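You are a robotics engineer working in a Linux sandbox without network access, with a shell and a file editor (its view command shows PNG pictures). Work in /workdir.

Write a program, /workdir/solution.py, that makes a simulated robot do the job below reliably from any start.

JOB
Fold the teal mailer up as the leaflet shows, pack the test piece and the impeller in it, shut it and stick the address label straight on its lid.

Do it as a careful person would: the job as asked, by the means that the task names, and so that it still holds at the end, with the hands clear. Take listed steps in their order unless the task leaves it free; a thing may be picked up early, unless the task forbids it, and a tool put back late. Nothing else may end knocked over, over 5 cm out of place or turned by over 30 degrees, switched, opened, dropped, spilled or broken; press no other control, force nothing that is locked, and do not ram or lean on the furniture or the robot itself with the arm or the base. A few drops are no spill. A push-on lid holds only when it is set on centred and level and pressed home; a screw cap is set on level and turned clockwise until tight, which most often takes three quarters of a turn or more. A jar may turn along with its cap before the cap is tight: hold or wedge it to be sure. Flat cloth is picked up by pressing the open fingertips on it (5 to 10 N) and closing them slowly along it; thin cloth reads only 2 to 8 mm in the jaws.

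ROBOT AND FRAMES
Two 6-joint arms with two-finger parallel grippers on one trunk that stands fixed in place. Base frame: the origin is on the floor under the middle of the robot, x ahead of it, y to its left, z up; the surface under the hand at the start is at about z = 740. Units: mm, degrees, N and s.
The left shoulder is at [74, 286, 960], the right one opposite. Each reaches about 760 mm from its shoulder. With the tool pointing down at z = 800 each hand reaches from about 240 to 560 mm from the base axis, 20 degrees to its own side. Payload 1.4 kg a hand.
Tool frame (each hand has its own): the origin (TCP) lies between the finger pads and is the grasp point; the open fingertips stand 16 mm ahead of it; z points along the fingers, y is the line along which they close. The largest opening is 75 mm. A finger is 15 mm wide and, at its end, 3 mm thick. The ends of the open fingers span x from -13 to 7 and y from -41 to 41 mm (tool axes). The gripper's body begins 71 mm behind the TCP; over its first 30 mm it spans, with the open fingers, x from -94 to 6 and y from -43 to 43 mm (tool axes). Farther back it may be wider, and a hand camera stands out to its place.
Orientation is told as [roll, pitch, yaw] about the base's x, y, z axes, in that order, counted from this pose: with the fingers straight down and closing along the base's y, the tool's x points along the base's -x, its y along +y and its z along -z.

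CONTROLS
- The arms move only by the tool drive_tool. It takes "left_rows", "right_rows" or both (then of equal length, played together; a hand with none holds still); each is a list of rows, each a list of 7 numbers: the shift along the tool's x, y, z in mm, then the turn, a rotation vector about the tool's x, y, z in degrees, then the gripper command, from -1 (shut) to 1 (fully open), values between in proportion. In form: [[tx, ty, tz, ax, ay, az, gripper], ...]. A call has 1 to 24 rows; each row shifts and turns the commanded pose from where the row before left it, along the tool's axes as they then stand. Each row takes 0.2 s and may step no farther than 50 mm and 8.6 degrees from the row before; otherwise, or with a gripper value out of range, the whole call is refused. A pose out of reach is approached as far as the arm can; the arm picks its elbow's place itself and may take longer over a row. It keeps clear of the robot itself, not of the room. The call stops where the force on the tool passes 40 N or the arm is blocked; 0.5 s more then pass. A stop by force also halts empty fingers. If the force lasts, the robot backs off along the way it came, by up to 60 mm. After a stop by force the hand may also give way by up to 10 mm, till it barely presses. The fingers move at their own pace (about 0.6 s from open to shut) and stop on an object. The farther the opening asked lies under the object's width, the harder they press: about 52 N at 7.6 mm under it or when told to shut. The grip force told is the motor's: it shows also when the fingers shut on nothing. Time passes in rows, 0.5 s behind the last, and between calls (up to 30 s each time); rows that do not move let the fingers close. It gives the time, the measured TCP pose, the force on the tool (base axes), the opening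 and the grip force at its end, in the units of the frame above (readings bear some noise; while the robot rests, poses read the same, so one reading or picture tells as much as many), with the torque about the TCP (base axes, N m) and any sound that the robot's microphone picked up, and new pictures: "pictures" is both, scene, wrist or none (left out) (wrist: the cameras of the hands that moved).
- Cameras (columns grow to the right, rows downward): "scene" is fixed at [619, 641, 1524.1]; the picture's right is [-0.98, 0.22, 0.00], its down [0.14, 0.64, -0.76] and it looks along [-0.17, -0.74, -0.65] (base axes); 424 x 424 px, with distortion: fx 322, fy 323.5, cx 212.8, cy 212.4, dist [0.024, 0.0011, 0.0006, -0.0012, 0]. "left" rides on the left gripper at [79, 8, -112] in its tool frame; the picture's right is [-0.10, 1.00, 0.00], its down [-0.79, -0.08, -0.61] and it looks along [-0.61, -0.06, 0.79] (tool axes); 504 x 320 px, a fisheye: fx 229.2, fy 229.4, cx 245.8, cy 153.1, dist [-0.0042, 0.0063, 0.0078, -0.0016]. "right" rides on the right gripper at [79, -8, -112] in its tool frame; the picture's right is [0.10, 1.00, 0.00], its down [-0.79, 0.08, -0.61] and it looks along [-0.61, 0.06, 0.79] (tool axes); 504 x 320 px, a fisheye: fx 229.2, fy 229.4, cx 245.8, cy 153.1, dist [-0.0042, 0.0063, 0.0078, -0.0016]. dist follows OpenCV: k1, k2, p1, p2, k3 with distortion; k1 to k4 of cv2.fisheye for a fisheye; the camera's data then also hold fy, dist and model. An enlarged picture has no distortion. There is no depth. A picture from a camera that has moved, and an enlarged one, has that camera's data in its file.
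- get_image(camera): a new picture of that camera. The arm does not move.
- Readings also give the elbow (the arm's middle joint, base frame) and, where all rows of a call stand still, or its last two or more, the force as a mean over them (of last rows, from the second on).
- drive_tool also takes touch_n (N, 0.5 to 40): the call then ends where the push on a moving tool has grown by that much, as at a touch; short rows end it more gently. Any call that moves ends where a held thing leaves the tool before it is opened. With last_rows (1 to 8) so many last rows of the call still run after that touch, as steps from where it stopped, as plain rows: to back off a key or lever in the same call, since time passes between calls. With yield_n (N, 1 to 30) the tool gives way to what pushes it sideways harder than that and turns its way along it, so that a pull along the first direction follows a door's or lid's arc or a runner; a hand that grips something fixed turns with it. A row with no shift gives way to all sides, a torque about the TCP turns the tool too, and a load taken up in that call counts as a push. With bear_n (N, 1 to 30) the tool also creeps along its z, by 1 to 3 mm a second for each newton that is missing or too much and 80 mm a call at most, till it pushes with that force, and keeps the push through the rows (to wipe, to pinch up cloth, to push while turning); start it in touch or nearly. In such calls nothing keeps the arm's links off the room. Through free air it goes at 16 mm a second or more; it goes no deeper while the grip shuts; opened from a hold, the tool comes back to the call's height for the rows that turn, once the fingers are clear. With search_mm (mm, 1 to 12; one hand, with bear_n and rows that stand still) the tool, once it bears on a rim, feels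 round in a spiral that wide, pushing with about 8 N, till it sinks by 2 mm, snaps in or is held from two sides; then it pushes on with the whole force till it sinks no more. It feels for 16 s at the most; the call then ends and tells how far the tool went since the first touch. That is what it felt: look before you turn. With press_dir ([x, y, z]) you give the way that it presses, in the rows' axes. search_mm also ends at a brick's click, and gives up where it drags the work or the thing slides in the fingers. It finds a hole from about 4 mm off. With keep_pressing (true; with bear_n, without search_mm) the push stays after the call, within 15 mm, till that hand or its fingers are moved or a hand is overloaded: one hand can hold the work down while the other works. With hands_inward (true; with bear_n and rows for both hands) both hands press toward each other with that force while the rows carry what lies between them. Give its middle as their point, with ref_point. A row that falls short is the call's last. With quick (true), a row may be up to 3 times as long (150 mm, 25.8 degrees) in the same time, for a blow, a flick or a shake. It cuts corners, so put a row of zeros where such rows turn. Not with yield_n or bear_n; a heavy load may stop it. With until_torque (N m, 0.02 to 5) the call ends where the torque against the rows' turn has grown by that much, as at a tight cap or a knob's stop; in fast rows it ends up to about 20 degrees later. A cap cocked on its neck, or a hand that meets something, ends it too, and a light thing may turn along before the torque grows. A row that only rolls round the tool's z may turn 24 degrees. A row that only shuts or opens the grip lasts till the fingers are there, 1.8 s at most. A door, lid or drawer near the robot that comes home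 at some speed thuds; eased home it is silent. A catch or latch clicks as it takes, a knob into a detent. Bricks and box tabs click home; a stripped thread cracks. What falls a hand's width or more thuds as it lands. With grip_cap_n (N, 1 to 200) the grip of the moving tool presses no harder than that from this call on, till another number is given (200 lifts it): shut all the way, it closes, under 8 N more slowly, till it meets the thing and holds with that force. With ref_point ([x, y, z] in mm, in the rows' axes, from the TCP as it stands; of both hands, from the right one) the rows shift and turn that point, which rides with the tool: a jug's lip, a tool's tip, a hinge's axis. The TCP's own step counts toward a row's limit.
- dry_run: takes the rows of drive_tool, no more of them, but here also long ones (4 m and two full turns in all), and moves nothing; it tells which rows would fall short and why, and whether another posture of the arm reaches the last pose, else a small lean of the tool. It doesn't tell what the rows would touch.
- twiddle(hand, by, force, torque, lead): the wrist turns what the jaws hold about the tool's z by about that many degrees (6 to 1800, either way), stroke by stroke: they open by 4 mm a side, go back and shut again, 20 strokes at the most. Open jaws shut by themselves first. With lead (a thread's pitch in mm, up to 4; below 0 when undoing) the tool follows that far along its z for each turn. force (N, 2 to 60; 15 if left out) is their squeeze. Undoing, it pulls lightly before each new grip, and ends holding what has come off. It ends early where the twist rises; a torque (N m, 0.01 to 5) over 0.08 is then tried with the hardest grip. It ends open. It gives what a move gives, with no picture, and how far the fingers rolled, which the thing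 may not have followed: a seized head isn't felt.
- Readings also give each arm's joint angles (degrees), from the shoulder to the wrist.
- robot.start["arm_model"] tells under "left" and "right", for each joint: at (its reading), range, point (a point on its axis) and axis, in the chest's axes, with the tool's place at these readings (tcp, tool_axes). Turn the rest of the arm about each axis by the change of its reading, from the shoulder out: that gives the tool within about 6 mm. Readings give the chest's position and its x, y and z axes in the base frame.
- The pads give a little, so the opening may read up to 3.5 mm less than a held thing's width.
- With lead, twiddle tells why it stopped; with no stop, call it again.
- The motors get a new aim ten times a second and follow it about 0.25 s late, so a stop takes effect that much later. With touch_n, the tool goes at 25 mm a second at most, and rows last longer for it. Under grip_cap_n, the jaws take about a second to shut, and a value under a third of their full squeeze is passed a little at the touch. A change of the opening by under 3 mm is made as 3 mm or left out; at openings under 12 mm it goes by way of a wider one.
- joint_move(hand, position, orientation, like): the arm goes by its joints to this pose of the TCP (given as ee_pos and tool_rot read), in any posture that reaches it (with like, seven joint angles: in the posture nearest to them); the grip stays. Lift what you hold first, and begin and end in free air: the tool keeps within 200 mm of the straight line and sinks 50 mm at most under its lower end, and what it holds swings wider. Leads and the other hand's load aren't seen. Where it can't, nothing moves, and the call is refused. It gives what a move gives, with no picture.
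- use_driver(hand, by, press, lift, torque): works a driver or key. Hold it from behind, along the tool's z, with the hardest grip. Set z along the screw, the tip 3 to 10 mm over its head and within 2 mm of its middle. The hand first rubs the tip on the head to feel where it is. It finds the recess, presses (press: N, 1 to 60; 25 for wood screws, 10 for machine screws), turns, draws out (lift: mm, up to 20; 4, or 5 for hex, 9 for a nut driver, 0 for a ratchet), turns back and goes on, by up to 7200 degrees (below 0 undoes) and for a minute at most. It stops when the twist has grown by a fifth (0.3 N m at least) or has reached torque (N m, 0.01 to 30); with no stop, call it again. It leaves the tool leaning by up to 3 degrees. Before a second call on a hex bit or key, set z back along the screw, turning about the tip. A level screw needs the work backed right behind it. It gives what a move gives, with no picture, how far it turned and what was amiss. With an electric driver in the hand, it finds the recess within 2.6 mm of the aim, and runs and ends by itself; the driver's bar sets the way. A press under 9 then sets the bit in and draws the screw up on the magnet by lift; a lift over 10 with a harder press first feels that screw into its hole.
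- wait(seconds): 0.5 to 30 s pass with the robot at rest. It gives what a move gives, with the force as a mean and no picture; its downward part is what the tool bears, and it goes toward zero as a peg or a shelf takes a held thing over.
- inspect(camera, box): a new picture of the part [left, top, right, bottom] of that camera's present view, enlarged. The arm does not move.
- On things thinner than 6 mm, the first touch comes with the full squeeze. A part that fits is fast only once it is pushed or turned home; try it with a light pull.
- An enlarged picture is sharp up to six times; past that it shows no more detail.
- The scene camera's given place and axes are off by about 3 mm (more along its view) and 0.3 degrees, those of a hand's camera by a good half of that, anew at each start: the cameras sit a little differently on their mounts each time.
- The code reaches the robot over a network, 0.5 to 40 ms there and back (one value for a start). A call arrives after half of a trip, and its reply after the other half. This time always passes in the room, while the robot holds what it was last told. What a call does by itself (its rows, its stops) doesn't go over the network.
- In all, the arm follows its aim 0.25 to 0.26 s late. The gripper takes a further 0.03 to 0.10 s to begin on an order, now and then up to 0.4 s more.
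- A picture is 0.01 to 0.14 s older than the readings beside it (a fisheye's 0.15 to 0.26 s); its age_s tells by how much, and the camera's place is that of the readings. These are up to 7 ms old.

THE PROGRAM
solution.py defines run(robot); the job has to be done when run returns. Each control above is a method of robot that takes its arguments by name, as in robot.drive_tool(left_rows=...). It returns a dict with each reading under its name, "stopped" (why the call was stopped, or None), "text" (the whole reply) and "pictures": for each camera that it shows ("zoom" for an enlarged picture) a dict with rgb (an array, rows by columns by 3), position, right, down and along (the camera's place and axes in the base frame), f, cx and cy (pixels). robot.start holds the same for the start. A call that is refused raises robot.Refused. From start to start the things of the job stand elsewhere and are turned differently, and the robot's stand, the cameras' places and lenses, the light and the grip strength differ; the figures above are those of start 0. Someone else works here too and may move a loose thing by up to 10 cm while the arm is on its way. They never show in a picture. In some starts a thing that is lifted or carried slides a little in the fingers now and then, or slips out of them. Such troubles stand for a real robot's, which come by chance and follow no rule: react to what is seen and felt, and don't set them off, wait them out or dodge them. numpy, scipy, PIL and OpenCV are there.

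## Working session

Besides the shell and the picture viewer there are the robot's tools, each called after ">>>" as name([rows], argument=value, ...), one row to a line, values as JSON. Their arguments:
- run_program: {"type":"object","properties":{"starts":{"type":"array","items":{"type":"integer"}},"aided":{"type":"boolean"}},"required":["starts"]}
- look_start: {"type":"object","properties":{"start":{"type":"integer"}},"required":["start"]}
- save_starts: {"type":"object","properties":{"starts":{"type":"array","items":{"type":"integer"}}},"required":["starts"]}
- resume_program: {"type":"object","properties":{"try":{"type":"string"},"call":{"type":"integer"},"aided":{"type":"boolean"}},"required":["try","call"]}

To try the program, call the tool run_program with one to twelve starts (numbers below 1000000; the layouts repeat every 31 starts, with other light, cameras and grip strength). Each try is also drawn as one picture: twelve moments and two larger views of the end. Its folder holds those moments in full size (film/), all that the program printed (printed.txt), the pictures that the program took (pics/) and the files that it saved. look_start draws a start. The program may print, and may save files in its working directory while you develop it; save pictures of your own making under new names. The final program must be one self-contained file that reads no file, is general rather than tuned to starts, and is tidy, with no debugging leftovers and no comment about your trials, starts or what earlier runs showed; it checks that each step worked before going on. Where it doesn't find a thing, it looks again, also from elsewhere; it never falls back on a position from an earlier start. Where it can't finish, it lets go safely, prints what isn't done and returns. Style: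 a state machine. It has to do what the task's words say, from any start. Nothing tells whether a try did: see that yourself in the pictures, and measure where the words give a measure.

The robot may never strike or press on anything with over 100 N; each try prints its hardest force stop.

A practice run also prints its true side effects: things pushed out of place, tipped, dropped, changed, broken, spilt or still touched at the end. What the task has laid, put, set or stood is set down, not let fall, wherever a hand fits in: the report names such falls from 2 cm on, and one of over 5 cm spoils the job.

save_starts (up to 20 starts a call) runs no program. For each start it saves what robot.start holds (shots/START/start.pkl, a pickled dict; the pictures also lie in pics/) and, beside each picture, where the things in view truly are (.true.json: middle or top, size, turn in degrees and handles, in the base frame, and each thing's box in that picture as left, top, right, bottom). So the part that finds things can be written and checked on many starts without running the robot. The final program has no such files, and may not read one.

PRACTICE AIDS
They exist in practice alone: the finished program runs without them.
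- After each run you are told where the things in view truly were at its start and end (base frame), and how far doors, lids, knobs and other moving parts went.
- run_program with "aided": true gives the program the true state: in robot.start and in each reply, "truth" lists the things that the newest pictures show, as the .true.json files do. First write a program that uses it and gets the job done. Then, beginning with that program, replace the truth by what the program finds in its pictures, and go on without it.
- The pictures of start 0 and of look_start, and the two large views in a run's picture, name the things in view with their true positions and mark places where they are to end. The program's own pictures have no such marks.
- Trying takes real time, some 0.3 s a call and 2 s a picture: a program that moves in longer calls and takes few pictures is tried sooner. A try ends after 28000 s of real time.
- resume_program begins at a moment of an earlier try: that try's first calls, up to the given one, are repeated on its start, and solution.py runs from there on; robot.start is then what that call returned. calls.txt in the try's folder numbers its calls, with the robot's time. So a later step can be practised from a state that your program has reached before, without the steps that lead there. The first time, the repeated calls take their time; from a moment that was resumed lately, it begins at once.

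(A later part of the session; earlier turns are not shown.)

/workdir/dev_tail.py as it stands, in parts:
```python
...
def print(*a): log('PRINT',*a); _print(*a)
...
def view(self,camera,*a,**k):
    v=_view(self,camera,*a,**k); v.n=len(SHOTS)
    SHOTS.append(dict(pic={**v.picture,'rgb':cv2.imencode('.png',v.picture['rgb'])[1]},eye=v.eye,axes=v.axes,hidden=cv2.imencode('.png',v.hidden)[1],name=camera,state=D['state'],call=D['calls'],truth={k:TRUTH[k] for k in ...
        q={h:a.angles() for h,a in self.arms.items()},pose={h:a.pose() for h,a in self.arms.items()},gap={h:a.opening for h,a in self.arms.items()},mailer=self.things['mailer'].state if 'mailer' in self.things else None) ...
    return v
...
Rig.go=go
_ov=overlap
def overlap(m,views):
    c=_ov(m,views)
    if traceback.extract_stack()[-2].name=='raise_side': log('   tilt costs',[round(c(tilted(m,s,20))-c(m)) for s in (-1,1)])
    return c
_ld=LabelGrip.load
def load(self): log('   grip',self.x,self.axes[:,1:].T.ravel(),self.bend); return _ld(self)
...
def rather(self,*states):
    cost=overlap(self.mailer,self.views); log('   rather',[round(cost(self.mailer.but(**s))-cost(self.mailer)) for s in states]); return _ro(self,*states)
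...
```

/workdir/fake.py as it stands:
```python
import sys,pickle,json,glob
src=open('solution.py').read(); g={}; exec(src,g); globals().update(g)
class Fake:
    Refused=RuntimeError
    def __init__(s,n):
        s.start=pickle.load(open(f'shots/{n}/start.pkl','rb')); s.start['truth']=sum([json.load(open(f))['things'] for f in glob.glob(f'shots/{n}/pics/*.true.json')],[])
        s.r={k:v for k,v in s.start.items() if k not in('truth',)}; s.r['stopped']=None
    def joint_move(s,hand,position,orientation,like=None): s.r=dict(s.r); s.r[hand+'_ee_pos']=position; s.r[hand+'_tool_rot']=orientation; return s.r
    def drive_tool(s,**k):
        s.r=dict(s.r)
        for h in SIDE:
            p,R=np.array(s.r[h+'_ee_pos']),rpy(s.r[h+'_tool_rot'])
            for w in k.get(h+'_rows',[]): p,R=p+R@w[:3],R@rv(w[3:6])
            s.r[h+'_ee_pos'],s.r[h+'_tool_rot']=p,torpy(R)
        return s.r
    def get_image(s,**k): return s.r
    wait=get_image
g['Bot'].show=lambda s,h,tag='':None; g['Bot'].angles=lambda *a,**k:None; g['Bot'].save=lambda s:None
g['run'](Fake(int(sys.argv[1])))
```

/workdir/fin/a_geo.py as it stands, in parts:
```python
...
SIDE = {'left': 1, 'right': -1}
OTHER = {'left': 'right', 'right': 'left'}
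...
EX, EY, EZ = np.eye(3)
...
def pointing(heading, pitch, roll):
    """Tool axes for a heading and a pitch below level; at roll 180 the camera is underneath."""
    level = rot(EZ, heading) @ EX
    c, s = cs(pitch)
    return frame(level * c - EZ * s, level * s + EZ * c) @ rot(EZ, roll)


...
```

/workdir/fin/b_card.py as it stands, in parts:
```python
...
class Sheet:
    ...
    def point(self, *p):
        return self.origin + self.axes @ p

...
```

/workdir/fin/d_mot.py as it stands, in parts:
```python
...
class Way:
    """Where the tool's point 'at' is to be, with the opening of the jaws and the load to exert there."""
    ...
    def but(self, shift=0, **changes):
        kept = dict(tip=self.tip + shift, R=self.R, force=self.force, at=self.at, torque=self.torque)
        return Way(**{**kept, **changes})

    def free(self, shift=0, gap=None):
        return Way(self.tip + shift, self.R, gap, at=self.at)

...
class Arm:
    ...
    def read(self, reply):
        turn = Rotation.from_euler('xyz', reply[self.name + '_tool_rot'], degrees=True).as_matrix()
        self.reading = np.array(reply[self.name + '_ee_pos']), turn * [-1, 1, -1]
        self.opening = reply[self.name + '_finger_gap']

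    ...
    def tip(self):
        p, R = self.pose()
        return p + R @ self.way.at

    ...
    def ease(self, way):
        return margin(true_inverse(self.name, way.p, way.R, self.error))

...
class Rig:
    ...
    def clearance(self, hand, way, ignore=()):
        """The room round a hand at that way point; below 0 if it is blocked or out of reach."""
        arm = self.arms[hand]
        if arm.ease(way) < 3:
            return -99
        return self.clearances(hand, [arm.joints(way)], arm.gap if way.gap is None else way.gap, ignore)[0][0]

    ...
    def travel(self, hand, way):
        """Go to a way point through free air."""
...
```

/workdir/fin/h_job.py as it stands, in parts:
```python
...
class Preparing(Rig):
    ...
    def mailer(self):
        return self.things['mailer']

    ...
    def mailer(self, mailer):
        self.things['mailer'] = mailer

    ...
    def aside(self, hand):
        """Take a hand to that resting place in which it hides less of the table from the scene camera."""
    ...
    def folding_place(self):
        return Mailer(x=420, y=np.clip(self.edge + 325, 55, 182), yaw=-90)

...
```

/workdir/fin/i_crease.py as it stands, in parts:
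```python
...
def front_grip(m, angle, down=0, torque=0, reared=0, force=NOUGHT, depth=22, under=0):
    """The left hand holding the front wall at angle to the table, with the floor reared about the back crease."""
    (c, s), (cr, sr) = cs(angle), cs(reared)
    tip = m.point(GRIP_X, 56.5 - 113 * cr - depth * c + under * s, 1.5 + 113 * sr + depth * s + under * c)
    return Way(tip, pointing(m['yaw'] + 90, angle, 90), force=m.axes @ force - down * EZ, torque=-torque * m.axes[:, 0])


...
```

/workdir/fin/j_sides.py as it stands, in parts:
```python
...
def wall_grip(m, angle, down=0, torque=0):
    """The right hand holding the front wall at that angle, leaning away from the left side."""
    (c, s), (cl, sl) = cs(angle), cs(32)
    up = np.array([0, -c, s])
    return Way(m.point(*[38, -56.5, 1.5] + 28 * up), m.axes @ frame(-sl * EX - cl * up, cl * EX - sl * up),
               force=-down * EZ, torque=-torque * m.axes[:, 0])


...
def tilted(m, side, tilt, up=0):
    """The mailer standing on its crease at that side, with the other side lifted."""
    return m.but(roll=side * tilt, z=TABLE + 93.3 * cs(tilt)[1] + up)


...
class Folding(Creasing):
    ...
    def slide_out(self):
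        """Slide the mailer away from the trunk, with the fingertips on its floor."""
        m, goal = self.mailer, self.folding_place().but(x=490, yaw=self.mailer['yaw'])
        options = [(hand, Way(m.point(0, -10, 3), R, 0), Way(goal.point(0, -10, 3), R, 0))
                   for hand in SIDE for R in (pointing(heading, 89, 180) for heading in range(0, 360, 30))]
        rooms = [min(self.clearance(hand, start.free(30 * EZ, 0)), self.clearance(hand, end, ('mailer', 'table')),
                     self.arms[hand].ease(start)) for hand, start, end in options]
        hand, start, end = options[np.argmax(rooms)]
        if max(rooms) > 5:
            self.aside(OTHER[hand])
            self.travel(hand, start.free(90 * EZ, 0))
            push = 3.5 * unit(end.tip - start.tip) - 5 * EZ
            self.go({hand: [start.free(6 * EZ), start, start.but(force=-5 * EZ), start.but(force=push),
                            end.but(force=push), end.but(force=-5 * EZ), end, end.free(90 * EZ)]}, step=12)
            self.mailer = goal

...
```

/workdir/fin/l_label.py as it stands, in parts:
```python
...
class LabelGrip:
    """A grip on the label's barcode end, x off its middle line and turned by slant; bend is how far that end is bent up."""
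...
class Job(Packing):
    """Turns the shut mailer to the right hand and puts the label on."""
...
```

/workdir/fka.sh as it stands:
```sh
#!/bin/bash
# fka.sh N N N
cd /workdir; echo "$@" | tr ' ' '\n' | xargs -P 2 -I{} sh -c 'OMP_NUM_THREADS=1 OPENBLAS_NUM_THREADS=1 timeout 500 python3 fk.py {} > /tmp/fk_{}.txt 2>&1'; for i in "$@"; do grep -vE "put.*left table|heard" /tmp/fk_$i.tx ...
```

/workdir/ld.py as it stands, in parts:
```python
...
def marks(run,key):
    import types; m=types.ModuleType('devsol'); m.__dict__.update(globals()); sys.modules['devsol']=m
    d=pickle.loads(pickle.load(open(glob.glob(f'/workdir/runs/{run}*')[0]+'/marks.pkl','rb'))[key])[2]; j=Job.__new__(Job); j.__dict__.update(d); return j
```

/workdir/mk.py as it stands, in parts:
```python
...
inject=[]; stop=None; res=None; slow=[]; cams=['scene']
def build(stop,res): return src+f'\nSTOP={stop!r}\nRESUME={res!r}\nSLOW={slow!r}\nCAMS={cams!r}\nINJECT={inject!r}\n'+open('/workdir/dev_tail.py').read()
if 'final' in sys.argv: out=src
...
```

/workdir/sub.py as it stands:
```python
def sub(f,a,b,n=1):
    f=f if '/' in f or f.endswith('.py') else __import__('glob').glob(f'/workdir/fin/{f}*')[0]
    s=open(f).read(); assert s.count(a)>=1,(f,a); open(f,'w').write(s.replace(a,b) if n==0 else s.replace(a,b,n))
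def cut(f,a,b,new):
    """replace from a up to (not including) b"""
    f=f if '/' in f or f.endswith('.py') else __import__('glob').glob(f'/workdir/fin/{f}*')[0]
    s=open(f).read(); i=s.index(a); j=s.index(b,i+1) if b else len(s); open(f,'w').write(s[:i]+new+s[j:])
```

```bash
cd /workdir; tail -c 330 /tmp/fk_1.txt; grep -n "def overlap" -A14 fin/c_vis.py; cat > t1.py <<'E'
exec(open('ld.py').read())
job=marks('101_start93','take_2'); m=job.mailer
for x,y,yaw in ((344,39,-131),(360,39,-100),(380,60,-110)):
    job.mailer=m=m.but(x=x,y=y,yaw=yaw); goal=m.but(x=470,y=55)
    for hand in SIDE:
      for pitch,spot in ((89,(0,-10)),(89,(0,10)),(89,(-200*SIDE[hand],0)),(89,(-130*SIDE[hand],0))):
        out=[]
        for h in range(0,360,45):
            R=pointing(h,pitch,180); a,b=Way(m.point(*spot,3),R,0),Way(goal.point(*spot,3),R,0)
            out.append((round(job.clearance(hand,a.free(30*EZ,0),(OTHER[hand],))),round(job.clearance(hand,b,('mailer','table',OTHER[hand])))))
        print(yaw,hand,spot,out)
E
python3 t1.py
```

```text
 "solution.py", line 1713, in raise_side | cost = overlap(m, [self.view('scene', m.point(0, 30, 40))]) | File "solution.py", line 2292, in overlap | c=_ov(m,views) | File "solution.py", line 450, in overlap | evidence = [view.evidence(sheet.colour) for view in views] | AttributeError: 'Job' object has no attribute 'evidence' | 
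114:def overlap(sheet, views):
115-    """A cost that falls as the silhouette covers more of the sheet's colour and less of anything else."""
116-    evidence = [view.evidence(sheet.colour) for view in views]
117-    return lambda trial: -sum(np.vdot(view.silhouette(trial), e) for view, e in zip(views, evidence))
118-
119-
120-def fit(sheet, views, sigma, search=True):
121-    """Adjust the parts of the state that sigma names to the pictures.
122-
123-    Gives the new sheet, the spread left in each part, and the share of the outline that was seen in place.
124-    """
125-    names, spread = list(sigma), np.array(list(sigma.values()), float)
126-
127-    def moved(x):
128-        return sheet.but(**{name: sheet[name] + change for name, change in zip(names, x)})
-131 left (0, -10) [(-30, 152), (-27, 163), (-99, 192), (-99, -99), (-99, -99), (-21, 203), (-31, 198), (-30, 166)]
-131 left (0, 10) [(-25, 137), (-32, 148), (-99, 177), (-99, -99), (-99, -99), (-31, 188), (-30, 183), (-16, 151)]
-131 left (-200, 0) [(15, -99), (15, -99), (3, -99), (-99, -99), (-99, -99), (-99, -99), (-6, -99), (15, -99)]
-131 left (-130, 0) [(7, -99), (13, -99), (-3, 94), (-99, -99), (-99, -99), (-7, -99), (-6, 97), (-5, -99)]
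-131 right (0, -10) [(-6, -99), (23, -99), (-5, -99), (-10, -99), (-99, -99), (-99, -99), (-99, -99), (-3, -99)]
-131 right (0, 10) [(-8, -99), (3, -99), (-10, -99), (-9, -99), (-99, -99), (-99, -99), (-99, -99), (-22, -99)]
-131 right (200, 0) [(-4, 69), (14, 104), (10, 136), (-37, 82), (-99, -99), (-99, -99), (-99, -99), (15, 93)]
-131 right (130, 0) [(-4, 115), (6, 150), (6, 182), (2, 128), (-99, -99), (-99, -99), (-99, -99), (-12, 139)]
-100 left (0, -10) [(-30, 154), (-32, 165), (-99, 195), (-99, -99), (-99, -99), (2, 203), (-18, 200), (-31, 169)]
-100 left (0, 10) [(-19, 134), (-31, 145), (-99, 175), (-99, -99), (-99, -99), (-8, 186), (-31, 180), (-27, 149)]
-100 left (-200, 0) [(15, 87), (15, 51), (15, 44), (-99, -99), (-99, -99), (-99, -99), (5, 94), (-4, 91)]
-100 left (-130, 0) [(-5, 115), (16, 99), (16, 89), (-99, -99), (-99, -99), (-7, -99), (-31, 132), (-13, 129)]
-100 right (0, -10) [(-31, -99), (-7, -99), (25, -99), (-8, -99), (-99, -99), (-99, -99), (-99, -99), (-29, -99)]
-100 right (0, 10) [(-30, -99), (-26, -99), (5, -99), (-10, -99), (-99, -99), (-99, -99), (-99, -99), (-32, -99)]
-100 right (200, 0) [(17, 166), (-5, 189), (7, 152), (28, 178), (-99, -99), (-99, -99), (28, 139), (28, 170)]
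-100 right (130, 0) [(-19, 167), (-31, 182), (1, 213), (4, 190), (-99, -99), (-99, -99), (-99, -99), (2, 178)]
-110 left (0, -10) [(-32, 154), (-31, 165), (-99, 194), (-99, -99), (-99, -99), (-2, 204), (-31, 200), (-31, 168)]
-110 left (0, 10) [(-18, 135), (-30, 146), (-99, 175), (-99, -99), (-99, -99), (-22, 186), (-30, 181), (-21, 149)]
-110 left (-200, 0) [(15, 68), (15, 61), (15, 50), (-99, -99), (-99, -99), (-99, -99), (-5, 101), (-2, 81)]
-110 left (-130, 0) [(-4, 94), (15, 105), (21, 93), (-99, -99), (-99, -99), (-14, -99), (-22, 132), (-2, 107)]
-110 right (0, -10) [(-21, -99), (-5, -99), (24, -99), (-9, -99), (-99, -99), (-99, -99), (-99, -99), (-22, -99)]
-110 right (0, 10) [(-32, -99), (-9, -99), (4, -99), (-9, -99), (-99, -99), (-99, -99), (-99, -99), (-32, -99)]
-110 right (200, 0) [(4, 132), (-5, 167), (20, 152), (28, 145), (-99, -99), (-99, -99), (-99, 145), (28, 155)]
-110 right (130, 0) [(-32, 156), (-15, 191), (8, 206), (2, 169), (-99, -99), (-99, -99), (-99, -99), (-17, 179)]
```

```bash
cd /workdir; grep -n "rather" fk.py fake.py; python3 - <<'E'
exec(open('sub.py').read())
cut('j_',"        m, goal = self.mailer, self.folding_place().but(x=490","            self.aside(OTHER[hand])\n            self.travel(hand, start.free(90","""        m, goal = self.mailer, self.mailer.but(x=self.mailer['x'] + 75)
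        options = [(hand, *(Way(place.point(x, -10, 3), pointing(heading, pitch, 180), 0) for place in (m, goal)))
                   for hand, x, heading, pitch in itertools.product(SIDE, (-40, 0, 40), range(0, 360, 15), (89, 80))]
        rooms = [min(self.clearance(hand, start.free(30 * EZ, 0), [OTHER[hand]]), self.arms[hand].ease(start),
                     *(self.arms[hand].ease(end.free(up * EZ)) for up in (0, 70))) for hand, start, end in options]
        hand, start, end = options[np.argmax(rooms)]
        if max(rooms) > 5:
""")
sub('j_',"start.free(90 * EZ, 0))\n            push","start.free(70 * EZ, 0))\n            push")
sub('j_',"end.free(90 * EZ)]}, step=12)","end.free(70 * EZ)]}, step=12)")
sub('j_',"""            cost = overlap(m, [self.view('scene', m.point(0, 30, 40))])
            if abs(self.arms[holder].opening - opening) > 1.5 or cost(m) < cost(tilted(m, -side, 20)):
""","""            self.views = [self.view('scene', m.point(0, 30, 40))]
            if abs(self.arms[holder].opening - opening) > 1.5 or not self.rather(tilted(m, -side, 20).state):
""")
cut('/workdir/dev_tail.py',"_ov=overlap","_ld=LabelGrip.load","")
E
cat > t1.py <<'E'
exec(open('ld.py').read())
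job=marks('101_start93','take_2'); m=job.mailer
def go(paths,**k):
    for h,p in paths.items(): print('go',h,[w.tip.round() for w in p[::3]],p[0].R[:,0].round(1),[round(job.arms[h].ease(w)) for w in p],[round(job.clearance(h,w,('mailer','table'))) for w in p])
job.go=go; job.travel=lambda h,w: print('travel',h,w.tip.round(),round(job.clearance(h,w)))
for x,y,yaw in ((344,39,-131),(419,39,-131),(360,39,-100),(380,60,-110),(350,120,-80)):
    job.mailer=m.but(x=x,y=y,yaw=yaw); job.slide_out(); k=job.mailer
    print(k.origin,round(job.clearance('right',wall_grip(k,50),('mailer','table'))),[round(job.clearance('left', front_grip(k,a, depth=d), ('mailer', 'table'))) for a,d in ((50,115),(50,22),(35,22))])
E
time python3 t1.py
```

```text
fk.py:34:    Job.calibrate=cal; Job.measure=lambda self,*a,**k:len(sys.argv)>2 and log('   measure',self.mailer.origin,self.mailer['yaw']); Job.holds_card=Job.rather=Job.reconsider=lambda *a:None; Job.spot_blank=lambda s:s.mailer
travel left [320 400 970] 107
travel right [310.  15. 813.] -20
go right [array([310.,  15., 749.]), array([310.,  15., 743.]), array([385.,  15., 743.])] [-0.7 -0.7 -0.2] [55, 56, 56, 56, 47, 47, 47, 36] [14, 17, 17, 17, 31, 31, 31, 2]
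[419.  39. 740.] 15 [32, 41, 1]
travel left [320 400 970] 107
travel right [385.  15. 813.] 2
go right [array([385.,  15., 749.]), array([385.,  15., 743.]), array([460.,  15., 743.])] [-0.7 -0.7 -0.2] [46, 47, 47, 47, 32, 32, 32, 19] [28, 31, 31, 31, 70, 70, 70, 51]
[494.  39. 740.] 12 [85, 116, 75]
travel left [320 400 970] 107
travel right [343.   1. 813.] -31
go right [array([343.,   1., 749.]), array([343.,   1., 743.]), array([418.,   1., 743.])] [ 0.3 -1.  -0. ] [41, 42, 42, 42, 30, 30, 30, 19] [-7, -4, -4, -4, 29, 29, 29, 0]
[435.  39. 740.] 25 [-99, -99, -99]
travel left [320 400 970] 107
travel right [357.  26. 813.] -27
go right [array([357.,  26., 749.]), array([357.,  26., 743.]), array([432.,  26., 743.])] [-0.3 -1.  -0.2] [48, 49, 49, 49, 36, 36, 36, 24] [6, 10, 10, 10, 43, 43, 43, 19]
[455.  60. 740.] 16 [42, 64, -3]
travel right [ 200 -560  940] 101
travel left [340. 118. 813.] 20
go left [array([340., 118., 749.]), array([340., 118., 743.]), array([415., 118., 743.])] [ 0.3  1.  -0. ] [50, 50, 50, 50, 43, 43, 43, 34] [115, 115, 115, 115, 147, 147, 147, 158]
[425. 120. 740.] 36 [-99, -99, -99]
real	0m10.757s
user	0m10.838s
sys	0m0.092s
```

```bash
cd /workdir; python3 - <<'E'
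exec(open('sub.py').read())
cut('j_',"        rooms = [min(self.clearance(hand, start.free(30","        hand, start, end = options[np","""        rooms = [min(min(self.clearance(hand, start.free(up * EZ, 0), [OTHER[hand]]), self.arms[hand].ease(end.free(up * EZ)))
                     for up in (25, 70)) for hand, start, end in options]
""")
sub('/workdir/fk.py',"Job.holds_card=Job.rather=Job.reconsider=lambda *a:None;","Job.holds_card=Job.reconsider=lambda *a:None; Job.rather=lambda s,*a:'roll' in a[0];")
E
python3 t1.py | grep -v "^travel left .320\|^go" ; python3 mk.py; timeout 300 ./fka.sh 1 16 | tail -8 | cut -c1-200
```

```text
travel right [336.  46. 813.] -37
[419.  39. 740.] 15 [32, 41, 1]
travel right [385.  15. 813.] 2
[494.  39. 740.] 12 [85, 116, 75]
travel right [343.   1. 813.] -31
[435.  39. 740.] 25 [-99, -99, -99]
travel right [357.  26. 813.] -27
[455.  60. 740.] 16 [42, 64, -3]
travel right [ 200 -560  940] 101
travel left [340. 118. 813.] 20
[425. 120. 740.] 36 [-99, -99, -99]
2351 lines
--- 1 robot 564 cpu 48 calls 208
[181 483s]   ! peel 2065 right feeder -2
[183 490s]    grip 0 [ 0. -0.  1.  0.  1.  0.] 55
[186 498s]   ! stick 2103 arms 8
--- 16 robot 570 cpu 47 calls 212
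[185 487s]   ! peel 2065 right feeder -2
[187 495s]    grip 0 [ 0. -0.  1.  0.  1.  0.] 55
[190 503s]   ! stick 2103 arms 8
```

>>> run_program(starts=[125,109,110,111,112,113,116,117,118,119,121,123], aided=true)

```text
start 125: the program ran to its end; ended at 896 s after 435 calls; force stops 0; side effects: none; picture: runs/105_start125/film.png
truly, at the start (base frame, mm): teal mailer middle [382.0, -144.0, 741.0], turned -118.0 degrees; test piece middle [242.0, 75.0, 749.0], turned 118.0 degrees; teal mailer inside top [385.0, -146.0, 743.0], turned -118.0 degrees; impeller middle [325.0, 183.0, 749.0], turned 154.0 degrees; address label middle [338.0, -453.0, 815.0], turned -80.0 degrees; teal mailer left front ear middle [359.0, -2.0, 741.0], turned to -0.0 degrees (shut 90.0, open 0.0); teal mailer right wall top middle [307.0, -286.0, 741.0], turned to 0.0 degrees (shut 90.0, open 0.0); teal mailer right inner wall middle [291.0, -316.0, 741.0], turned to 0.0 degrees (shut 90.0, open 0.0); teal mailer right outer wall middle [323.0, -255.0, 741.0], turned to -0.0 degrees (shut 90.0, open 0.0); teal mailer right back ear middle [405.0, -286.0, 741.0], turned to 0.0 degrees (shut 90.0, open 0.0); teal mailer front wall middle [304.0, -103.0, 741.0], turned to 0.0 degrees (shut 90.0, open 0.0); label feeder middle [375.0, -447.0, 777.0], turned -80.0 degrees; teal mailer right front ear middle [251.0, -205.0, 741.0], turned to -0.0 degrees (shut 90.0, open 0.0); teal mailer left outer wall middle [440.0, -34.0, 741.0], turned to -0.0 degrees (shut 90.0, open 0.0); teal mailer left wall top middle [456.0, -3.0, 741.0], turned to 0.0 degrees (shut 90.0, open 0.0); teal mailer left inner wall middle [472.0, 28.0, 741.0], turned to 0.0 degrees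 (shut 90.0, open 0.0)
truly, at the end (base frame, mm): address label middle [477.0, 39.0, 804.0], turned -58.0 degrees; label feeder middle [375.0, -447.0, 777.0], turned -80.0 degrees; teal mailer left wall top middle [416.0, 136.0, 805.0], turned to 79.8 degrees (shut 90.0, open 0.0); teal mailer left outer wall middle [414.0, 139.0, 773.0], turned to 89.7 degrees (shut 90.0, open 0.0); teal mailer left inner wall middle [418.0, 133.0, 775.0], turned to 99.4 degrees (shut 90.0, open 0.0); teal mailer left lid wing middle [424.0, 125.0, 780.0], turned to 102.8 degrees (shut 90.0, open 0.0); teal mailer lid middle [465.0, 61.0, 802.0], turned to 91.4 degrees (shut 90.0, open 0.0); teal mailer back wall middle [512.0, 91.0, 773.0], turned to 91.0 degrees (shut 90.0, open 0.0); teal mailer tuck flap middle [419.0, 31.0, 772.0], turned to 88.1 degrees (shut 90.0, open 0.0); teal mailer front wall middle [417.0, 29.0, 773.0], turned to 89.4 degrees (shut 90.0, open 0.0)
truly, parts that move: teal mailer left front ear turns from 90 (shut) to 0 (open) degrees: -0 at the start, -0 to 172 on the way, 90 at the end; teal mailer right wall top turns from 90 (shut) to 0 (open) degrees: 0 at the start, 0 to 82.2 on the way, 81.3 at the end; teal mailer right inner wall turns from 90 (shut) to 0 (open) degrees: 0 at the start, 0 to 109.4 on the way, 98 at the end; teal mailer right outer wall turns from 90 (shut) to 0 (open) degrees: -0 at the start, -0 to 90.5 on the way, 89.6 at the end; teal mailer right back ear turns from 90 (shut) to 0 (open) degrees: 0 at the start, -30.6 to 172 on the way, 89.9 at the end; teal mailer front wall turns from 90 (shut) to 0 (open) degrees: 0 at the start, 0 to 95.2 on the way, 89.4 at the end; teal mailer right front ear turns from 90 (shut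) to 0 (open) degrees: -0 at the start, -0 to 169.9 on the way, 89.9 at the end; teal mailer left outer wall turns from 90 (shut) to 0 (open) degrees: -0 at the start, -0 to 90.4 on the way, 89.7 at the end

start 109: the program ran to its end; ended at 1011 s after 498 calls; force stops 0; side effects: none; picture: runs/105_start109/film.png
truly, at the start (base frame, mm): teal mailer middle [496.0, -112.0, 741.0], turned -21.0 degrees; test piece middle [252.0, 265.0, 749.0], turned 163.0 degrees; teal mailer inside top [497.0, -109.0, 743.0], turned -21.0 degrees; impeller middle [356.0, 185.0, 749.0], turned 95.0 degrees; address label middle [366.0, -371.0, 815.0], turned -81.0 degrees; teal mailer left back ear middle [420.0, 10.0, 741.0], turned to 0.0 degrees (shut 90.0, open 0.0); teal mailer left lid wing middle [461.0, 89.0, 741.0], turned to 0.0 degrees (shut 90.0, open 0.0); teal mailer left inner wall middle [315.0, -42.0, 741.0], turned to 0.0 degrees (shut 90.0, open 0.0); teal mailer left wall top middle [347.0, -54.0, 741.0], turned to 0.0 degrees (shut 90.0, open 0.0); teal mailer left outer wall middle [379.0, -67.0, 741.0], turned to -0.0 degrees (shut 90.0, open 0.0); teal mailer left front ear middle [357.0, -151.0, 741.0], turned to -0.0 degrees (shut 90.0, open 0.0); teal mailer lid middle [559.0, 50.0, 741.0], turned to -0.0 degrees (shut 90.0, open 0.0); teal mailer back wall middle [528.0, -30.0, 741.0], turned to -0.0 degrees (shut 90.0, open 0.0); teal mailer front wall middle [464.0, -194.0, 741.0], turned to 0.0 degrees (shut 90.0, open 0.0); label feeder middle [403.0, -365.0, 777.0], turned -81.0 degrees; teal mailer tuck flap middle [589.0, 127.0, 741.0], turned to -0.0 degrees (shut 90.0, open 0.0)
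truly, at the end (base frame, mm): teal mailer middle [472.0, 61.0, 741.0], turned -55.0 degrees; address label middle [487.0, 42.0, 804.0], turned -56.0 degrees; label feeder middle [403.0, -365.0, 777.0], turned -81.0 degrees; teal mailer left wall top middle [420.0, 135.0, 805.0], turned to 81.2 degrees (shut 90.0, open 0.0); teal mailer left outer wall middle [418.0, 138.0, 773.0], turned to 89.6 degrees (shut 90.0, open 0.0); teal mailer left inner wall middle [422.0, 132.0, 775.0], turned to 98.1 degrees (shut 90.0, open 0.0); teal mailer left lid wing middle [429.0, 125.0, 780.0], turned to 102.7 degrees (shut 90.0, open 0.0); teal mailer lid middle [472.0, 61.0, 802.0], turned to 91.5 degrees (shut 90.0, open 0.0); teal mailer back wall middle [518.0, 93.0, 773.0], turned to 91.0 degrees (shut 90.0, open 0.0); teal mailer front wall middle [425.0, 29.0, 773.0], turned to 89.4 degrees (shut 90.0, open 0.0)
truly, parts that move: teal mailer left back ear turns from 90 (shut) to 0 (open) degrees: 0 at the start, -50.1 to 172 on the way, 90 at the end; teal mailer left lid wing turns from 90 (shut) to 0 (open) degrees: 0 at the start, -0.2 to 172 on the way, 102.7 at the end; teal mailer left inner wall turns from 90 (shut) to 0 (open) degrees: 0 at the start, 0 to 111.8 on the way, 98.1 at the end; teal mailer left wall top turns from 90 (shut) to 0 (open) degrees: 0 at the start, 0 to 87.9 on the way, 81.2 at the end; teal mailer left outer wall turns from 90 (shut) to 0 (open) degrees: -0 at the start, -0 to 90.4 on the way, 89.6 at the end; teal mailer left front ear turns from 90 (shut) to 0 (open) degrees: -0 at the start, -0 to 172 on the way, 89.9 at the end; teal mailer lid turns from 90 (shut) to 0 (open) degrees: -0 at the start, -4.8 to 91.5 on the way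, 91.5 at the end; teal mailer back wall turns from 90 (shut) to 0 (open) degrees: -0 at the start, -0 to 154.4 on the way, 91 at the end
Trying to move the parts out of the way: the impeller is not in the jaws

start 110: the program ran to its end; ended at 943 s after 468 calls; force stops 0; side effects: none; picture: runs/105_start110/film.png
truly, at the start (base frame, mm): teal mailer middle [391.0, -22.0, 741.0], turned 107.0 degrees; test piece middle [523.0, 417.0, 749.0], turned -47.0 degrees; teal mailer inside top [387.0, -23.0, 743.0], turned 107.0 degrees; impeller middle [365.0, 285.0, 749.0], turned -121.0 degrees; address label middle [424.0, -313.0, 815.0], turned -98.0 degrees; label feeder middle [462.0, -319.0, 777.0], turned -98.0 degrees; teal mailer right inner wall middle [332.0, 163.0, 741.0], turned to 0.0 degrees (shut 90.0, open 0.0); teal mailer right wall top middle [343.0, 131.0, 741.0], turned to 0.0 degrees (shut 90.0, open 0.0); teal mailer right outer wall middle [353.0, 98.0, 741.0], turned to -0.0 degrees (shut 90.0, open 0.0); teal mailer right back ear middle [274.0, 62.0, 741.0], turned to 0.0 degrees (shut 90.0, open 0.0); teal mailer right front ear middle [439.0, 114.0, 741.0], turned to -0.0 degrees (shut 90.0, open 0.0); teal mailer right lid wing middle [192.0, 26.0, 741.0], turned to 0.0 degrees (shut 90.0, open 0.0); teal mailer back wall middle [307.0, -48.0, 741.0], turned to -0.0 degrees (shut 90.0, open 0.0); teal mailer left inner wall middle [449.0, -207.0, 741.0], turned to 0.0 degrees (shut 90.0, open 0.0); teal mailer front wall middle [474.0, 5.0, 741.0], turned to 0.0 degrees (shut 90.0, open 0.0); teal mailer lid middle [224.0, -74.0, 741.0], turned to -0.0 degrees (shut 90.0, open 0.0)
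truly, at the end (base frame, mm): teal mailer middle [470.0, 61.0, 741.0], turned -56.0 degrees; address label middle [483.0, 39.0, 804.0], turned -55.0 degrees; teal mailer left wall top middle [419.0, 136.0, 805.0], turned to 80.5 degrees (shut 90.0, open 0.0); teal mailer left outer wall middle [417.0, 139.0, 773.0], turned to 89.7 degrees (shut 90.0, open 0.0); teal mailer left inner wall middle [421.0, 133.0, 775.0], turned to 98.8 degrees (shut 90.0, open 0.0); teal mailer left lid wing middle [428.0, 126.0, 780.0], turned to 102.7 degrees (shut 90.0, open 0.0); label feeder middle [462.0, -318.0, 777.0], turned -98.0 degrees; teal mailer lid middle [471.0, 62.0, 802.0], turned to 91.5 degrees (shut 90.0, open 0.0); teal mailer back wall middle [516.0, 93.0, 773.0], turned to 90.9 degrees (shut 90.0, open 0.0); teal mailer tuck flap middle [426.0, 31.0, 772.0], turned to 88.1 degrees (shut 90.0, open 0.0); teal mailer front wall middle [423.0, 29.0, 773.0], turned to 89.4 degrees (shut 90.0, open 0.0)
truly, parts that move: teal mailer right inner wall turns from 90 (shut) to 0 (open) degrees: 0 at the start, 0 to 109.5 on the way, 98.1 at the end; teal mailer right wall top turns from 90 (shut) to 0 (open) degrees: 0 at the start, 0 to 81.9 on the way, 81.1 at the end; teal mailer right outer wall turns from 90 (shut) to 0 (open) degrees: -0 at the start, -0 to 90.5 on the way, 89.6 at the end; teal mailer right back ear turns from 90 (shut) to 0 (open) degrees: 0 at the start, -73 to 172 on the way, 90 at the end; teal mailer right front ear turns from 90 (shut) to 0 (open) degrees: -0 at the start, -0 to 172 on the way, 90 at the end; teal mailer right lid wing turns from 90 (shut) to 0 (open) degrees: 0 at the start, 0 to 172 on the way, 103.2 at the end; teal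 mailer back wall turns from 90 (shut) to 0 (open) degrees: -0 at the start, -0 to 161 on the way, 90.9 at the end; teal mailer left inner wall turns from 90 (shut) to 0 (open) degrees: 0 at the start, 0 to 110.1 on the way, 98.8 at the end

start 111: the program ran to its end; ended at 912 s after 487 calls; force stops 0; side effects: none; picture: runs/105_start111/film.png
truly, at the start (base frame, mm): teal mailer middle [467.0, 9.0, 741.0], turned -121.0 degrees; test piece middle [477.0, 294.0, 749.0], turned -13.0 degrees; teal mailer inside top [471.0, 7.0, 743.0], turned -121.0 degrees; impeller middle [593.0, 306.0, 749.0], turned -142.0 degrees; address label middle [421.0, -374.0, 815.0], turned -121.0 degrees; teal mailer right inner wall middle [367.0, -157.0, 741.0], turned to 0.0 degrees (shut 90.0, open 0.0); teal mailer right front ear middle [334.0, -45.0, 741.0], turned to -0.0 degrees (shut 90.0, open 0.0); teal mailer right wall top middle [385.0, -128.0, 741.0], turned to 0.0 degrees (shut 90.0, open 0.0); teal mailer right outer wall middle [403.0, -98.0, 741.0], turned to -0.0 degrees (shut 90.0, open 0.0); teal mailer left front ear middle [453.0, 152.0, 741.0], turned to -0.0 degrees (shut 90.0, open 0.0); teal mailer front wall middle [392.0, 54.0, 741.0], turned to 0.0 degrees (shut 90.0, open 0.0); teal mailer right back ear middle [482.0, -134.0, 741.0], turned to 0.0 degrees (shut 90.0, open 0.0); teal mailer left outer wall middle [532.0, 116.0, 741.0], turned to -0.0 degrees (shut 90.0, open 0.0); teal mailer left wall top middle [550.0, 146.0, 741.0], turned to 0.0 degrees (shut 90.0, open 0.0); teal mailer left inner wall middle [568.0, 175.0, 741.0], turned to 0.0 degrees (shut 90.0, open 0.0); teal mailer back wall middle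 [543.0, -37.0, 741.0], turned to -0.0 degrees (shut 90.0, open 0.0)
truly, at the end (base frame, mm): teal mailer middle [424.0, 64.0, 741.0], turned -88.0 degrees; test piece middle [548.0, 407.0, 749.0], turned 12.0 degrees; teal mailer inside top [428.0, 64.0, 743.0], turned -88.0 degrees; impeller middle [425.0, 435.0, 749.0], turned -121.0 degrees; address label middle [421.0, -374.0, 815.0], turned -121.0 degrees; teal mailer left inner wall middle [418.0, 256.0, 758.0], turned to 1.0 degrees (shut 90.0, open 0.0); teal mailer left lid wing middle [479.0, 171.0, 860.0], turned to -1.2 degrees (shut 90.0, open 0.0); teal mailer left wall top middle [419.0, 223.0, 751.0], turned to 1.2 degrees (shut 90.0, open 0.0); teal mailer left front ear middle [365.0, 151.0, 781.0], turned to 90.7 degrees (shut 90.0, open 0.0); teal mailer left outer wall middle [420.0, 188.0, 746.0], turned to 8.4 degrees (shut 90.0, open 0.0); label feeder middle [454.0, -393.0, 777.0], turned -121.0 degrees; teal mailer left back ear middle [453.0, 154.0, 772.0], turned to 90.8 degrees (shut 90.0, open 0.0); teal mailer tuck flap middle [485.0, 66.0, 942.0], turned to -0.9 degrees (shut 90.0, open 0.0); teal mailer lid middle [482.0, 66.0, 859.0], turned to -1.4 degrees (shut 90.0, open 0.0); teal mailer front wall middle [348.0, 61.0, 766.0], turned to 50.8 degrees (shut 90.0, open 0.0); teal mailer back wall middle [481.0, 66.0, 773.0], turned to 90.0 degrees (shut 90.0, open 0.0)
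truly, parts that move: teal mailer right inner wall turns from 90 (shut) to 0 (open) degrees: 0 at the start, -0.5 to 0 on the way, -0.1 at the end; teal mailer right front ear turns from 90 (shut) to 0 (open) degrees: -0 at the start, -0 to 78.5 on the way, 41.7 at the end; teal mailer right wall top turns from 90 (shut) to 0 (open) degrees: 0 at the start, 0 to 41.1 on the way, 41.1 at the end; teal mailer right outer wall turns from 90 (shut) to 0 (open) degrees: -0 at the start, -0 to 1.8 on the way, 0.5 at the end; teal mailer left front ear turns from 90 (shut) to 0 (open) degrees: -0 at the start, -0 to 171.9 on the way, 90.7 at the end; teal mailer front wall turns from 90 (shut) to 0 (open) degrees: 0 at the start, 0 to 95.6 on the way, 50.8 at the end; teal mailer right back ear turns from 90 (shut) to 0 (open) degrees: 0 at the start, -69.3 to 172 on the way, 97.1 at the end; teal mailer left outer wall turns from 90 (shut) to 0 (open) degrees: -0 at the start, -0.2 to 22.3 on the way, 8.4 at the end
Trying to roll the right wall: the front or the back wall has sprung back
Trying to roll the right wall: the front or the back wall has sprung back
Trying to roll the right wall: the side has not come up
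Trying to roll the right wall: the side has not come up
Trying to roll the right wall: the side has not come up
Trying to roll the right wall: the side has not come up
Not done: roll the right wall, hold the right wall, roll the left wall, bring the mailer near, pack the test piece, pack the impeller, turn the wings in, turn the flap in, shut the lid, turn the mailer, peel the label off, bring the label over the lid, lay the label on the lid, press the label on straight

start 112: the program ran to its end; ended at 904 s after 434 calls; force stops 0; side effects: none; picture: runs/105_start112/film.png
truly, at the start (base frame, mm): teal mailer middle [517.0, -123.0, 741.0], turned 123.0 degrees; test piece middle [402.0, 255.0, 749.0], turned 5.0 degrees; teal mailer inside top [513.0, -125.0, 743.0], turned 123.0 degrees; impeller middle [491.0, 197.0, 749.0], turned -116.0 degrees; address label middle [471.0, -440.0, 815.0], turned -89.0 degrees; teal mailer right lid wing middle [313.0, -129.0, 741.0], turned to 0.0 degrees (shut 90.0, open 0.0); teal mailer tuck flap middle [301.0, -263.0, 741.0], turned to -0.0 degrees (shut 90.0, open 0.0); teal mailer lid middle [370.0, -218.0, 741.0], turned to -0.0 degrees (shut 90.0, open 0.0); teal mailer right inner wall middle [411.0, 40.0, 741.0], turned to 0.0 degrees (shut 90.0, open 0.0); teal mailer right wall top middle [430.0, 11.0, 741.0], turned to 0.0 degrees (shut 90.0, open 0.0); teal mailer right back ear middle [382.0, -73.0, 741.0], turned to 0.0 degrees (shut 90.0, open 0.0); teal mailer back wall middle [443.0, -171.0, 741.0], turned to -0.0 degrees (shut 90.0, open 0.0); teal mailer right outer wall middle [449.0, -18.0, 741.0], turned to -0.0 degrees (shut 90.0, open 0.0); teal mailer left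 lid wing middle [427.0, -306.0, 741.0], turned to 0.0 degrees (shut 90.0, open 0.0); teal mailer right front ear middle [527.0, 21.0, 741.0], turned to -0.0 degrees (shut 90.0, open 0.0); teal mailer left back ear middle [507.0, -266.0, 741.0], turned to 0.0 degrees (shut 90.0, open 0.0)
truly, at the end (base frame, mm): address label middle [480.0, 45.0, 804.0], turned -57.0 degrees; label feeder middle [509.0, -439.0, 777.0], turned -89.0 degrees
truly, parts that move: teal mailer right lid wing turns from 90 (shut) to 0 (open) degrees: 0 at the start, 0 to 172 on the way, 103.1 at the end; teal mailer tuck flap turns from 90 (shut) to 0 (open) degrees: -0 at the start, -2.4 to 115.2 on the way, 88.1 at the end; teal mailer lid turns from 90 (shut) to 0 (open) degrees: -0 at the start, -10.5 to 91.5 on the way, 91.5 at the end; teal mailer right inner wall turns from 90 (shut) to 0 (open) degrees: 0 at the start, 0 to 110.8 on the way, 98.1 at the end; teal mailer right wall top turns from 90 (shut) to 0 (open) degrees: 0 at the start, 0 to 85.3 on the way, 81.1 at the end; teal mailer right back ear turns from 90 (shut) to 0 (open) degrees: 0 at the start, -65.7 to 172 on the way, 90 at the end; teal mailer back wall turns from 90 (shut) to 0 (open) degrees: -0 at the start, -0 to 159.1 on the way, 91 at the end; teal mailer right outer wall turns from 90 (shut) to 0 (open) degrees: -0 at the start, -0 to 90.6 on the way, 89.6 at the end

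start 113: the program ran to its end; ended at 1031 s after 501 calls; force stops 0; side effects: none; picture: runs/105_start113/film.png
truly, at the start (base frame, mm): teal mailer middle [399.0, -139.0, 741.0], turned -120.0 degrees; test piece middle [562.0, 185.0, 749.0], turned 81.0 degrees; teal mailer inside top [402.0, -141.0, 743.0], turned -120.0 degrees; impeller middle [322.0, 197.0, 749.0], turned -26.0 degrees; address label middle [450.0, -441.0, 815.0], turned -89.0 degrees; teal mailer right outer wall middle [336.0, -247.0, 741.0], turned to -0.0 degrees (shut 90.0, open 0.0); teal mailer right front ear middle [266.0, -195.0, 741.0], turned to -0.0 degrees (shut 90.0, open 0.0); teal mailer right wall top middle [319.0, -278.0, 741.0], turned to 0.0 degrees (shut 90.0, open 0.0); teal mailer front wall middle [323.0, -95.0, 741.0], turned to 0.0 degrees (shut 90.0, open 0.0); teal mailer right back ear middle [416.0, -282.0, 741.0], turned to 0.0 degrees (shut 90.0, open 0.0); teal mailer right inner wall middle [302.0, -307.0, 741.0], turned to 0.0 degrees (shut 90.0, open 0.0); teal mailer left front ear middle [381.0, 4.0, 741.0], turned to -0.0 degrees (shut 90.0, open 0.0); teal mailer back wall middle [475.0, -183.0, 741.0], turned to -0.0 degrees (shut 90.0, open 0.0); teal mailer right lid wing middle [498.0, -318.0, 741.0], turned to 0.0 degrees (shut 90.0, open 0.0); teal mailer left outer wall middle [461.0, -31.0, 741.0], turned to -0.0 degrees (shut 90.0, open 0.0); teal mailer lid middle [550.0, -226.0, 741.0], turned to -0.0 degrees (shut 90.0, open 0.0)
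truly, at the end (base frame, mm): teal mailer middle [433.0, 142.0, 741.0], turned -55.0 degrees; test piece middle [442.0, 112.0, 752.0], turned 125.0 degrees; impeller middle [405.0, 166.0, 752.0], turned 100.0 degrees; address label middle [450.0, -441.0, 815.0], turned -89.0 degrees; label feeder middle [488.0, -441.0, 777.0], turned -89.0 degrees; teal mailer left wall top middle [381.0, 216.0, 805.0], turned to 79.7 degrees (shut 90.0, open 0.0); teal mailer left lid wing middle [389.0, 205.0, 826.0], turned to 102.5 degrees (shut 90.0, open 0.0); teal mailer left outer wall middle [379.0, 219.0, 773.0], turned to 89.7 degrees (shut 90.0, open 0.0); teal mailer left inner wall middle [383.0, 213.0, 775.0], turned to 99.5 degrees (shut 90.0, open 0.0)
truly, parts that move: teal mailer right outer wall turns from 90 (shut) to 0 (open) degrees: -0 at the start, -0 to 90.3 on the way, 89.6 at the end; teal mailer right front ear turns from 90 (shut) to 0 (open) degrees: -0 at the start, -0 to 170.1 on the way, 89.5 at the end; teal mailer right wall top turns from 90 (shut) to 0 (open) degrees: 0 at the start, 0 to 83.7 on the way, 82.5 at the end; teal mailer front wall turns from 90 (shut) to 0 (open) degrees: 0 at the start, 0 to 95 on the way, 90.6 at the end; teal mailer right back ear turns from 90 (shut) to 0 (open) degrees: 0 at the start, -52.9 to 172 on the way, 89.6 at the end; teal mailer right inner wall turns from 90 (shut) to 0 (open) degrees: 0 at the start, 0 to 110.7 on the way, 96.8 at the end; teal mailer left front ear turns from 90 (shut) to 0 (open) degrees: -0 at the start, -0 to 172 on the way, 89.5 at the end; teal mailer back wall turns from 90 (shut) to 0 (open) degrees: -0 at the start, -0 to 155.2 on the way, 91 at the end
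Trying to shut the lid: the mailer is not as it should be
Trying to turn the wings in: the left hand cannot reach [363. 228. 821.]
Trying to turn the wings in: the left hand cannot reach [364. 221. 816.]
Trying to turn the wings in: the left hand cannot reach [366. 248. 834.]
Trying to turn the wings in: the left hand cannot reach [366. 248. 835.]
Trying to turn the wings in: the left hand cannot reach [366. 248. 835.]
Trying to turn the wings in: the left hand cannot reach [366. 249. 835.]
Not done: turn the wings in, turn the flap in, shut the lid, turn the mailer, peel the label off, bring the label over the lid, lay the label on the lid, press the label on straight

start 116: the program ran to its end; ended at 880 s after 437 calls; force stops 0; side effects: none; picture: runs/105_start116/film.png
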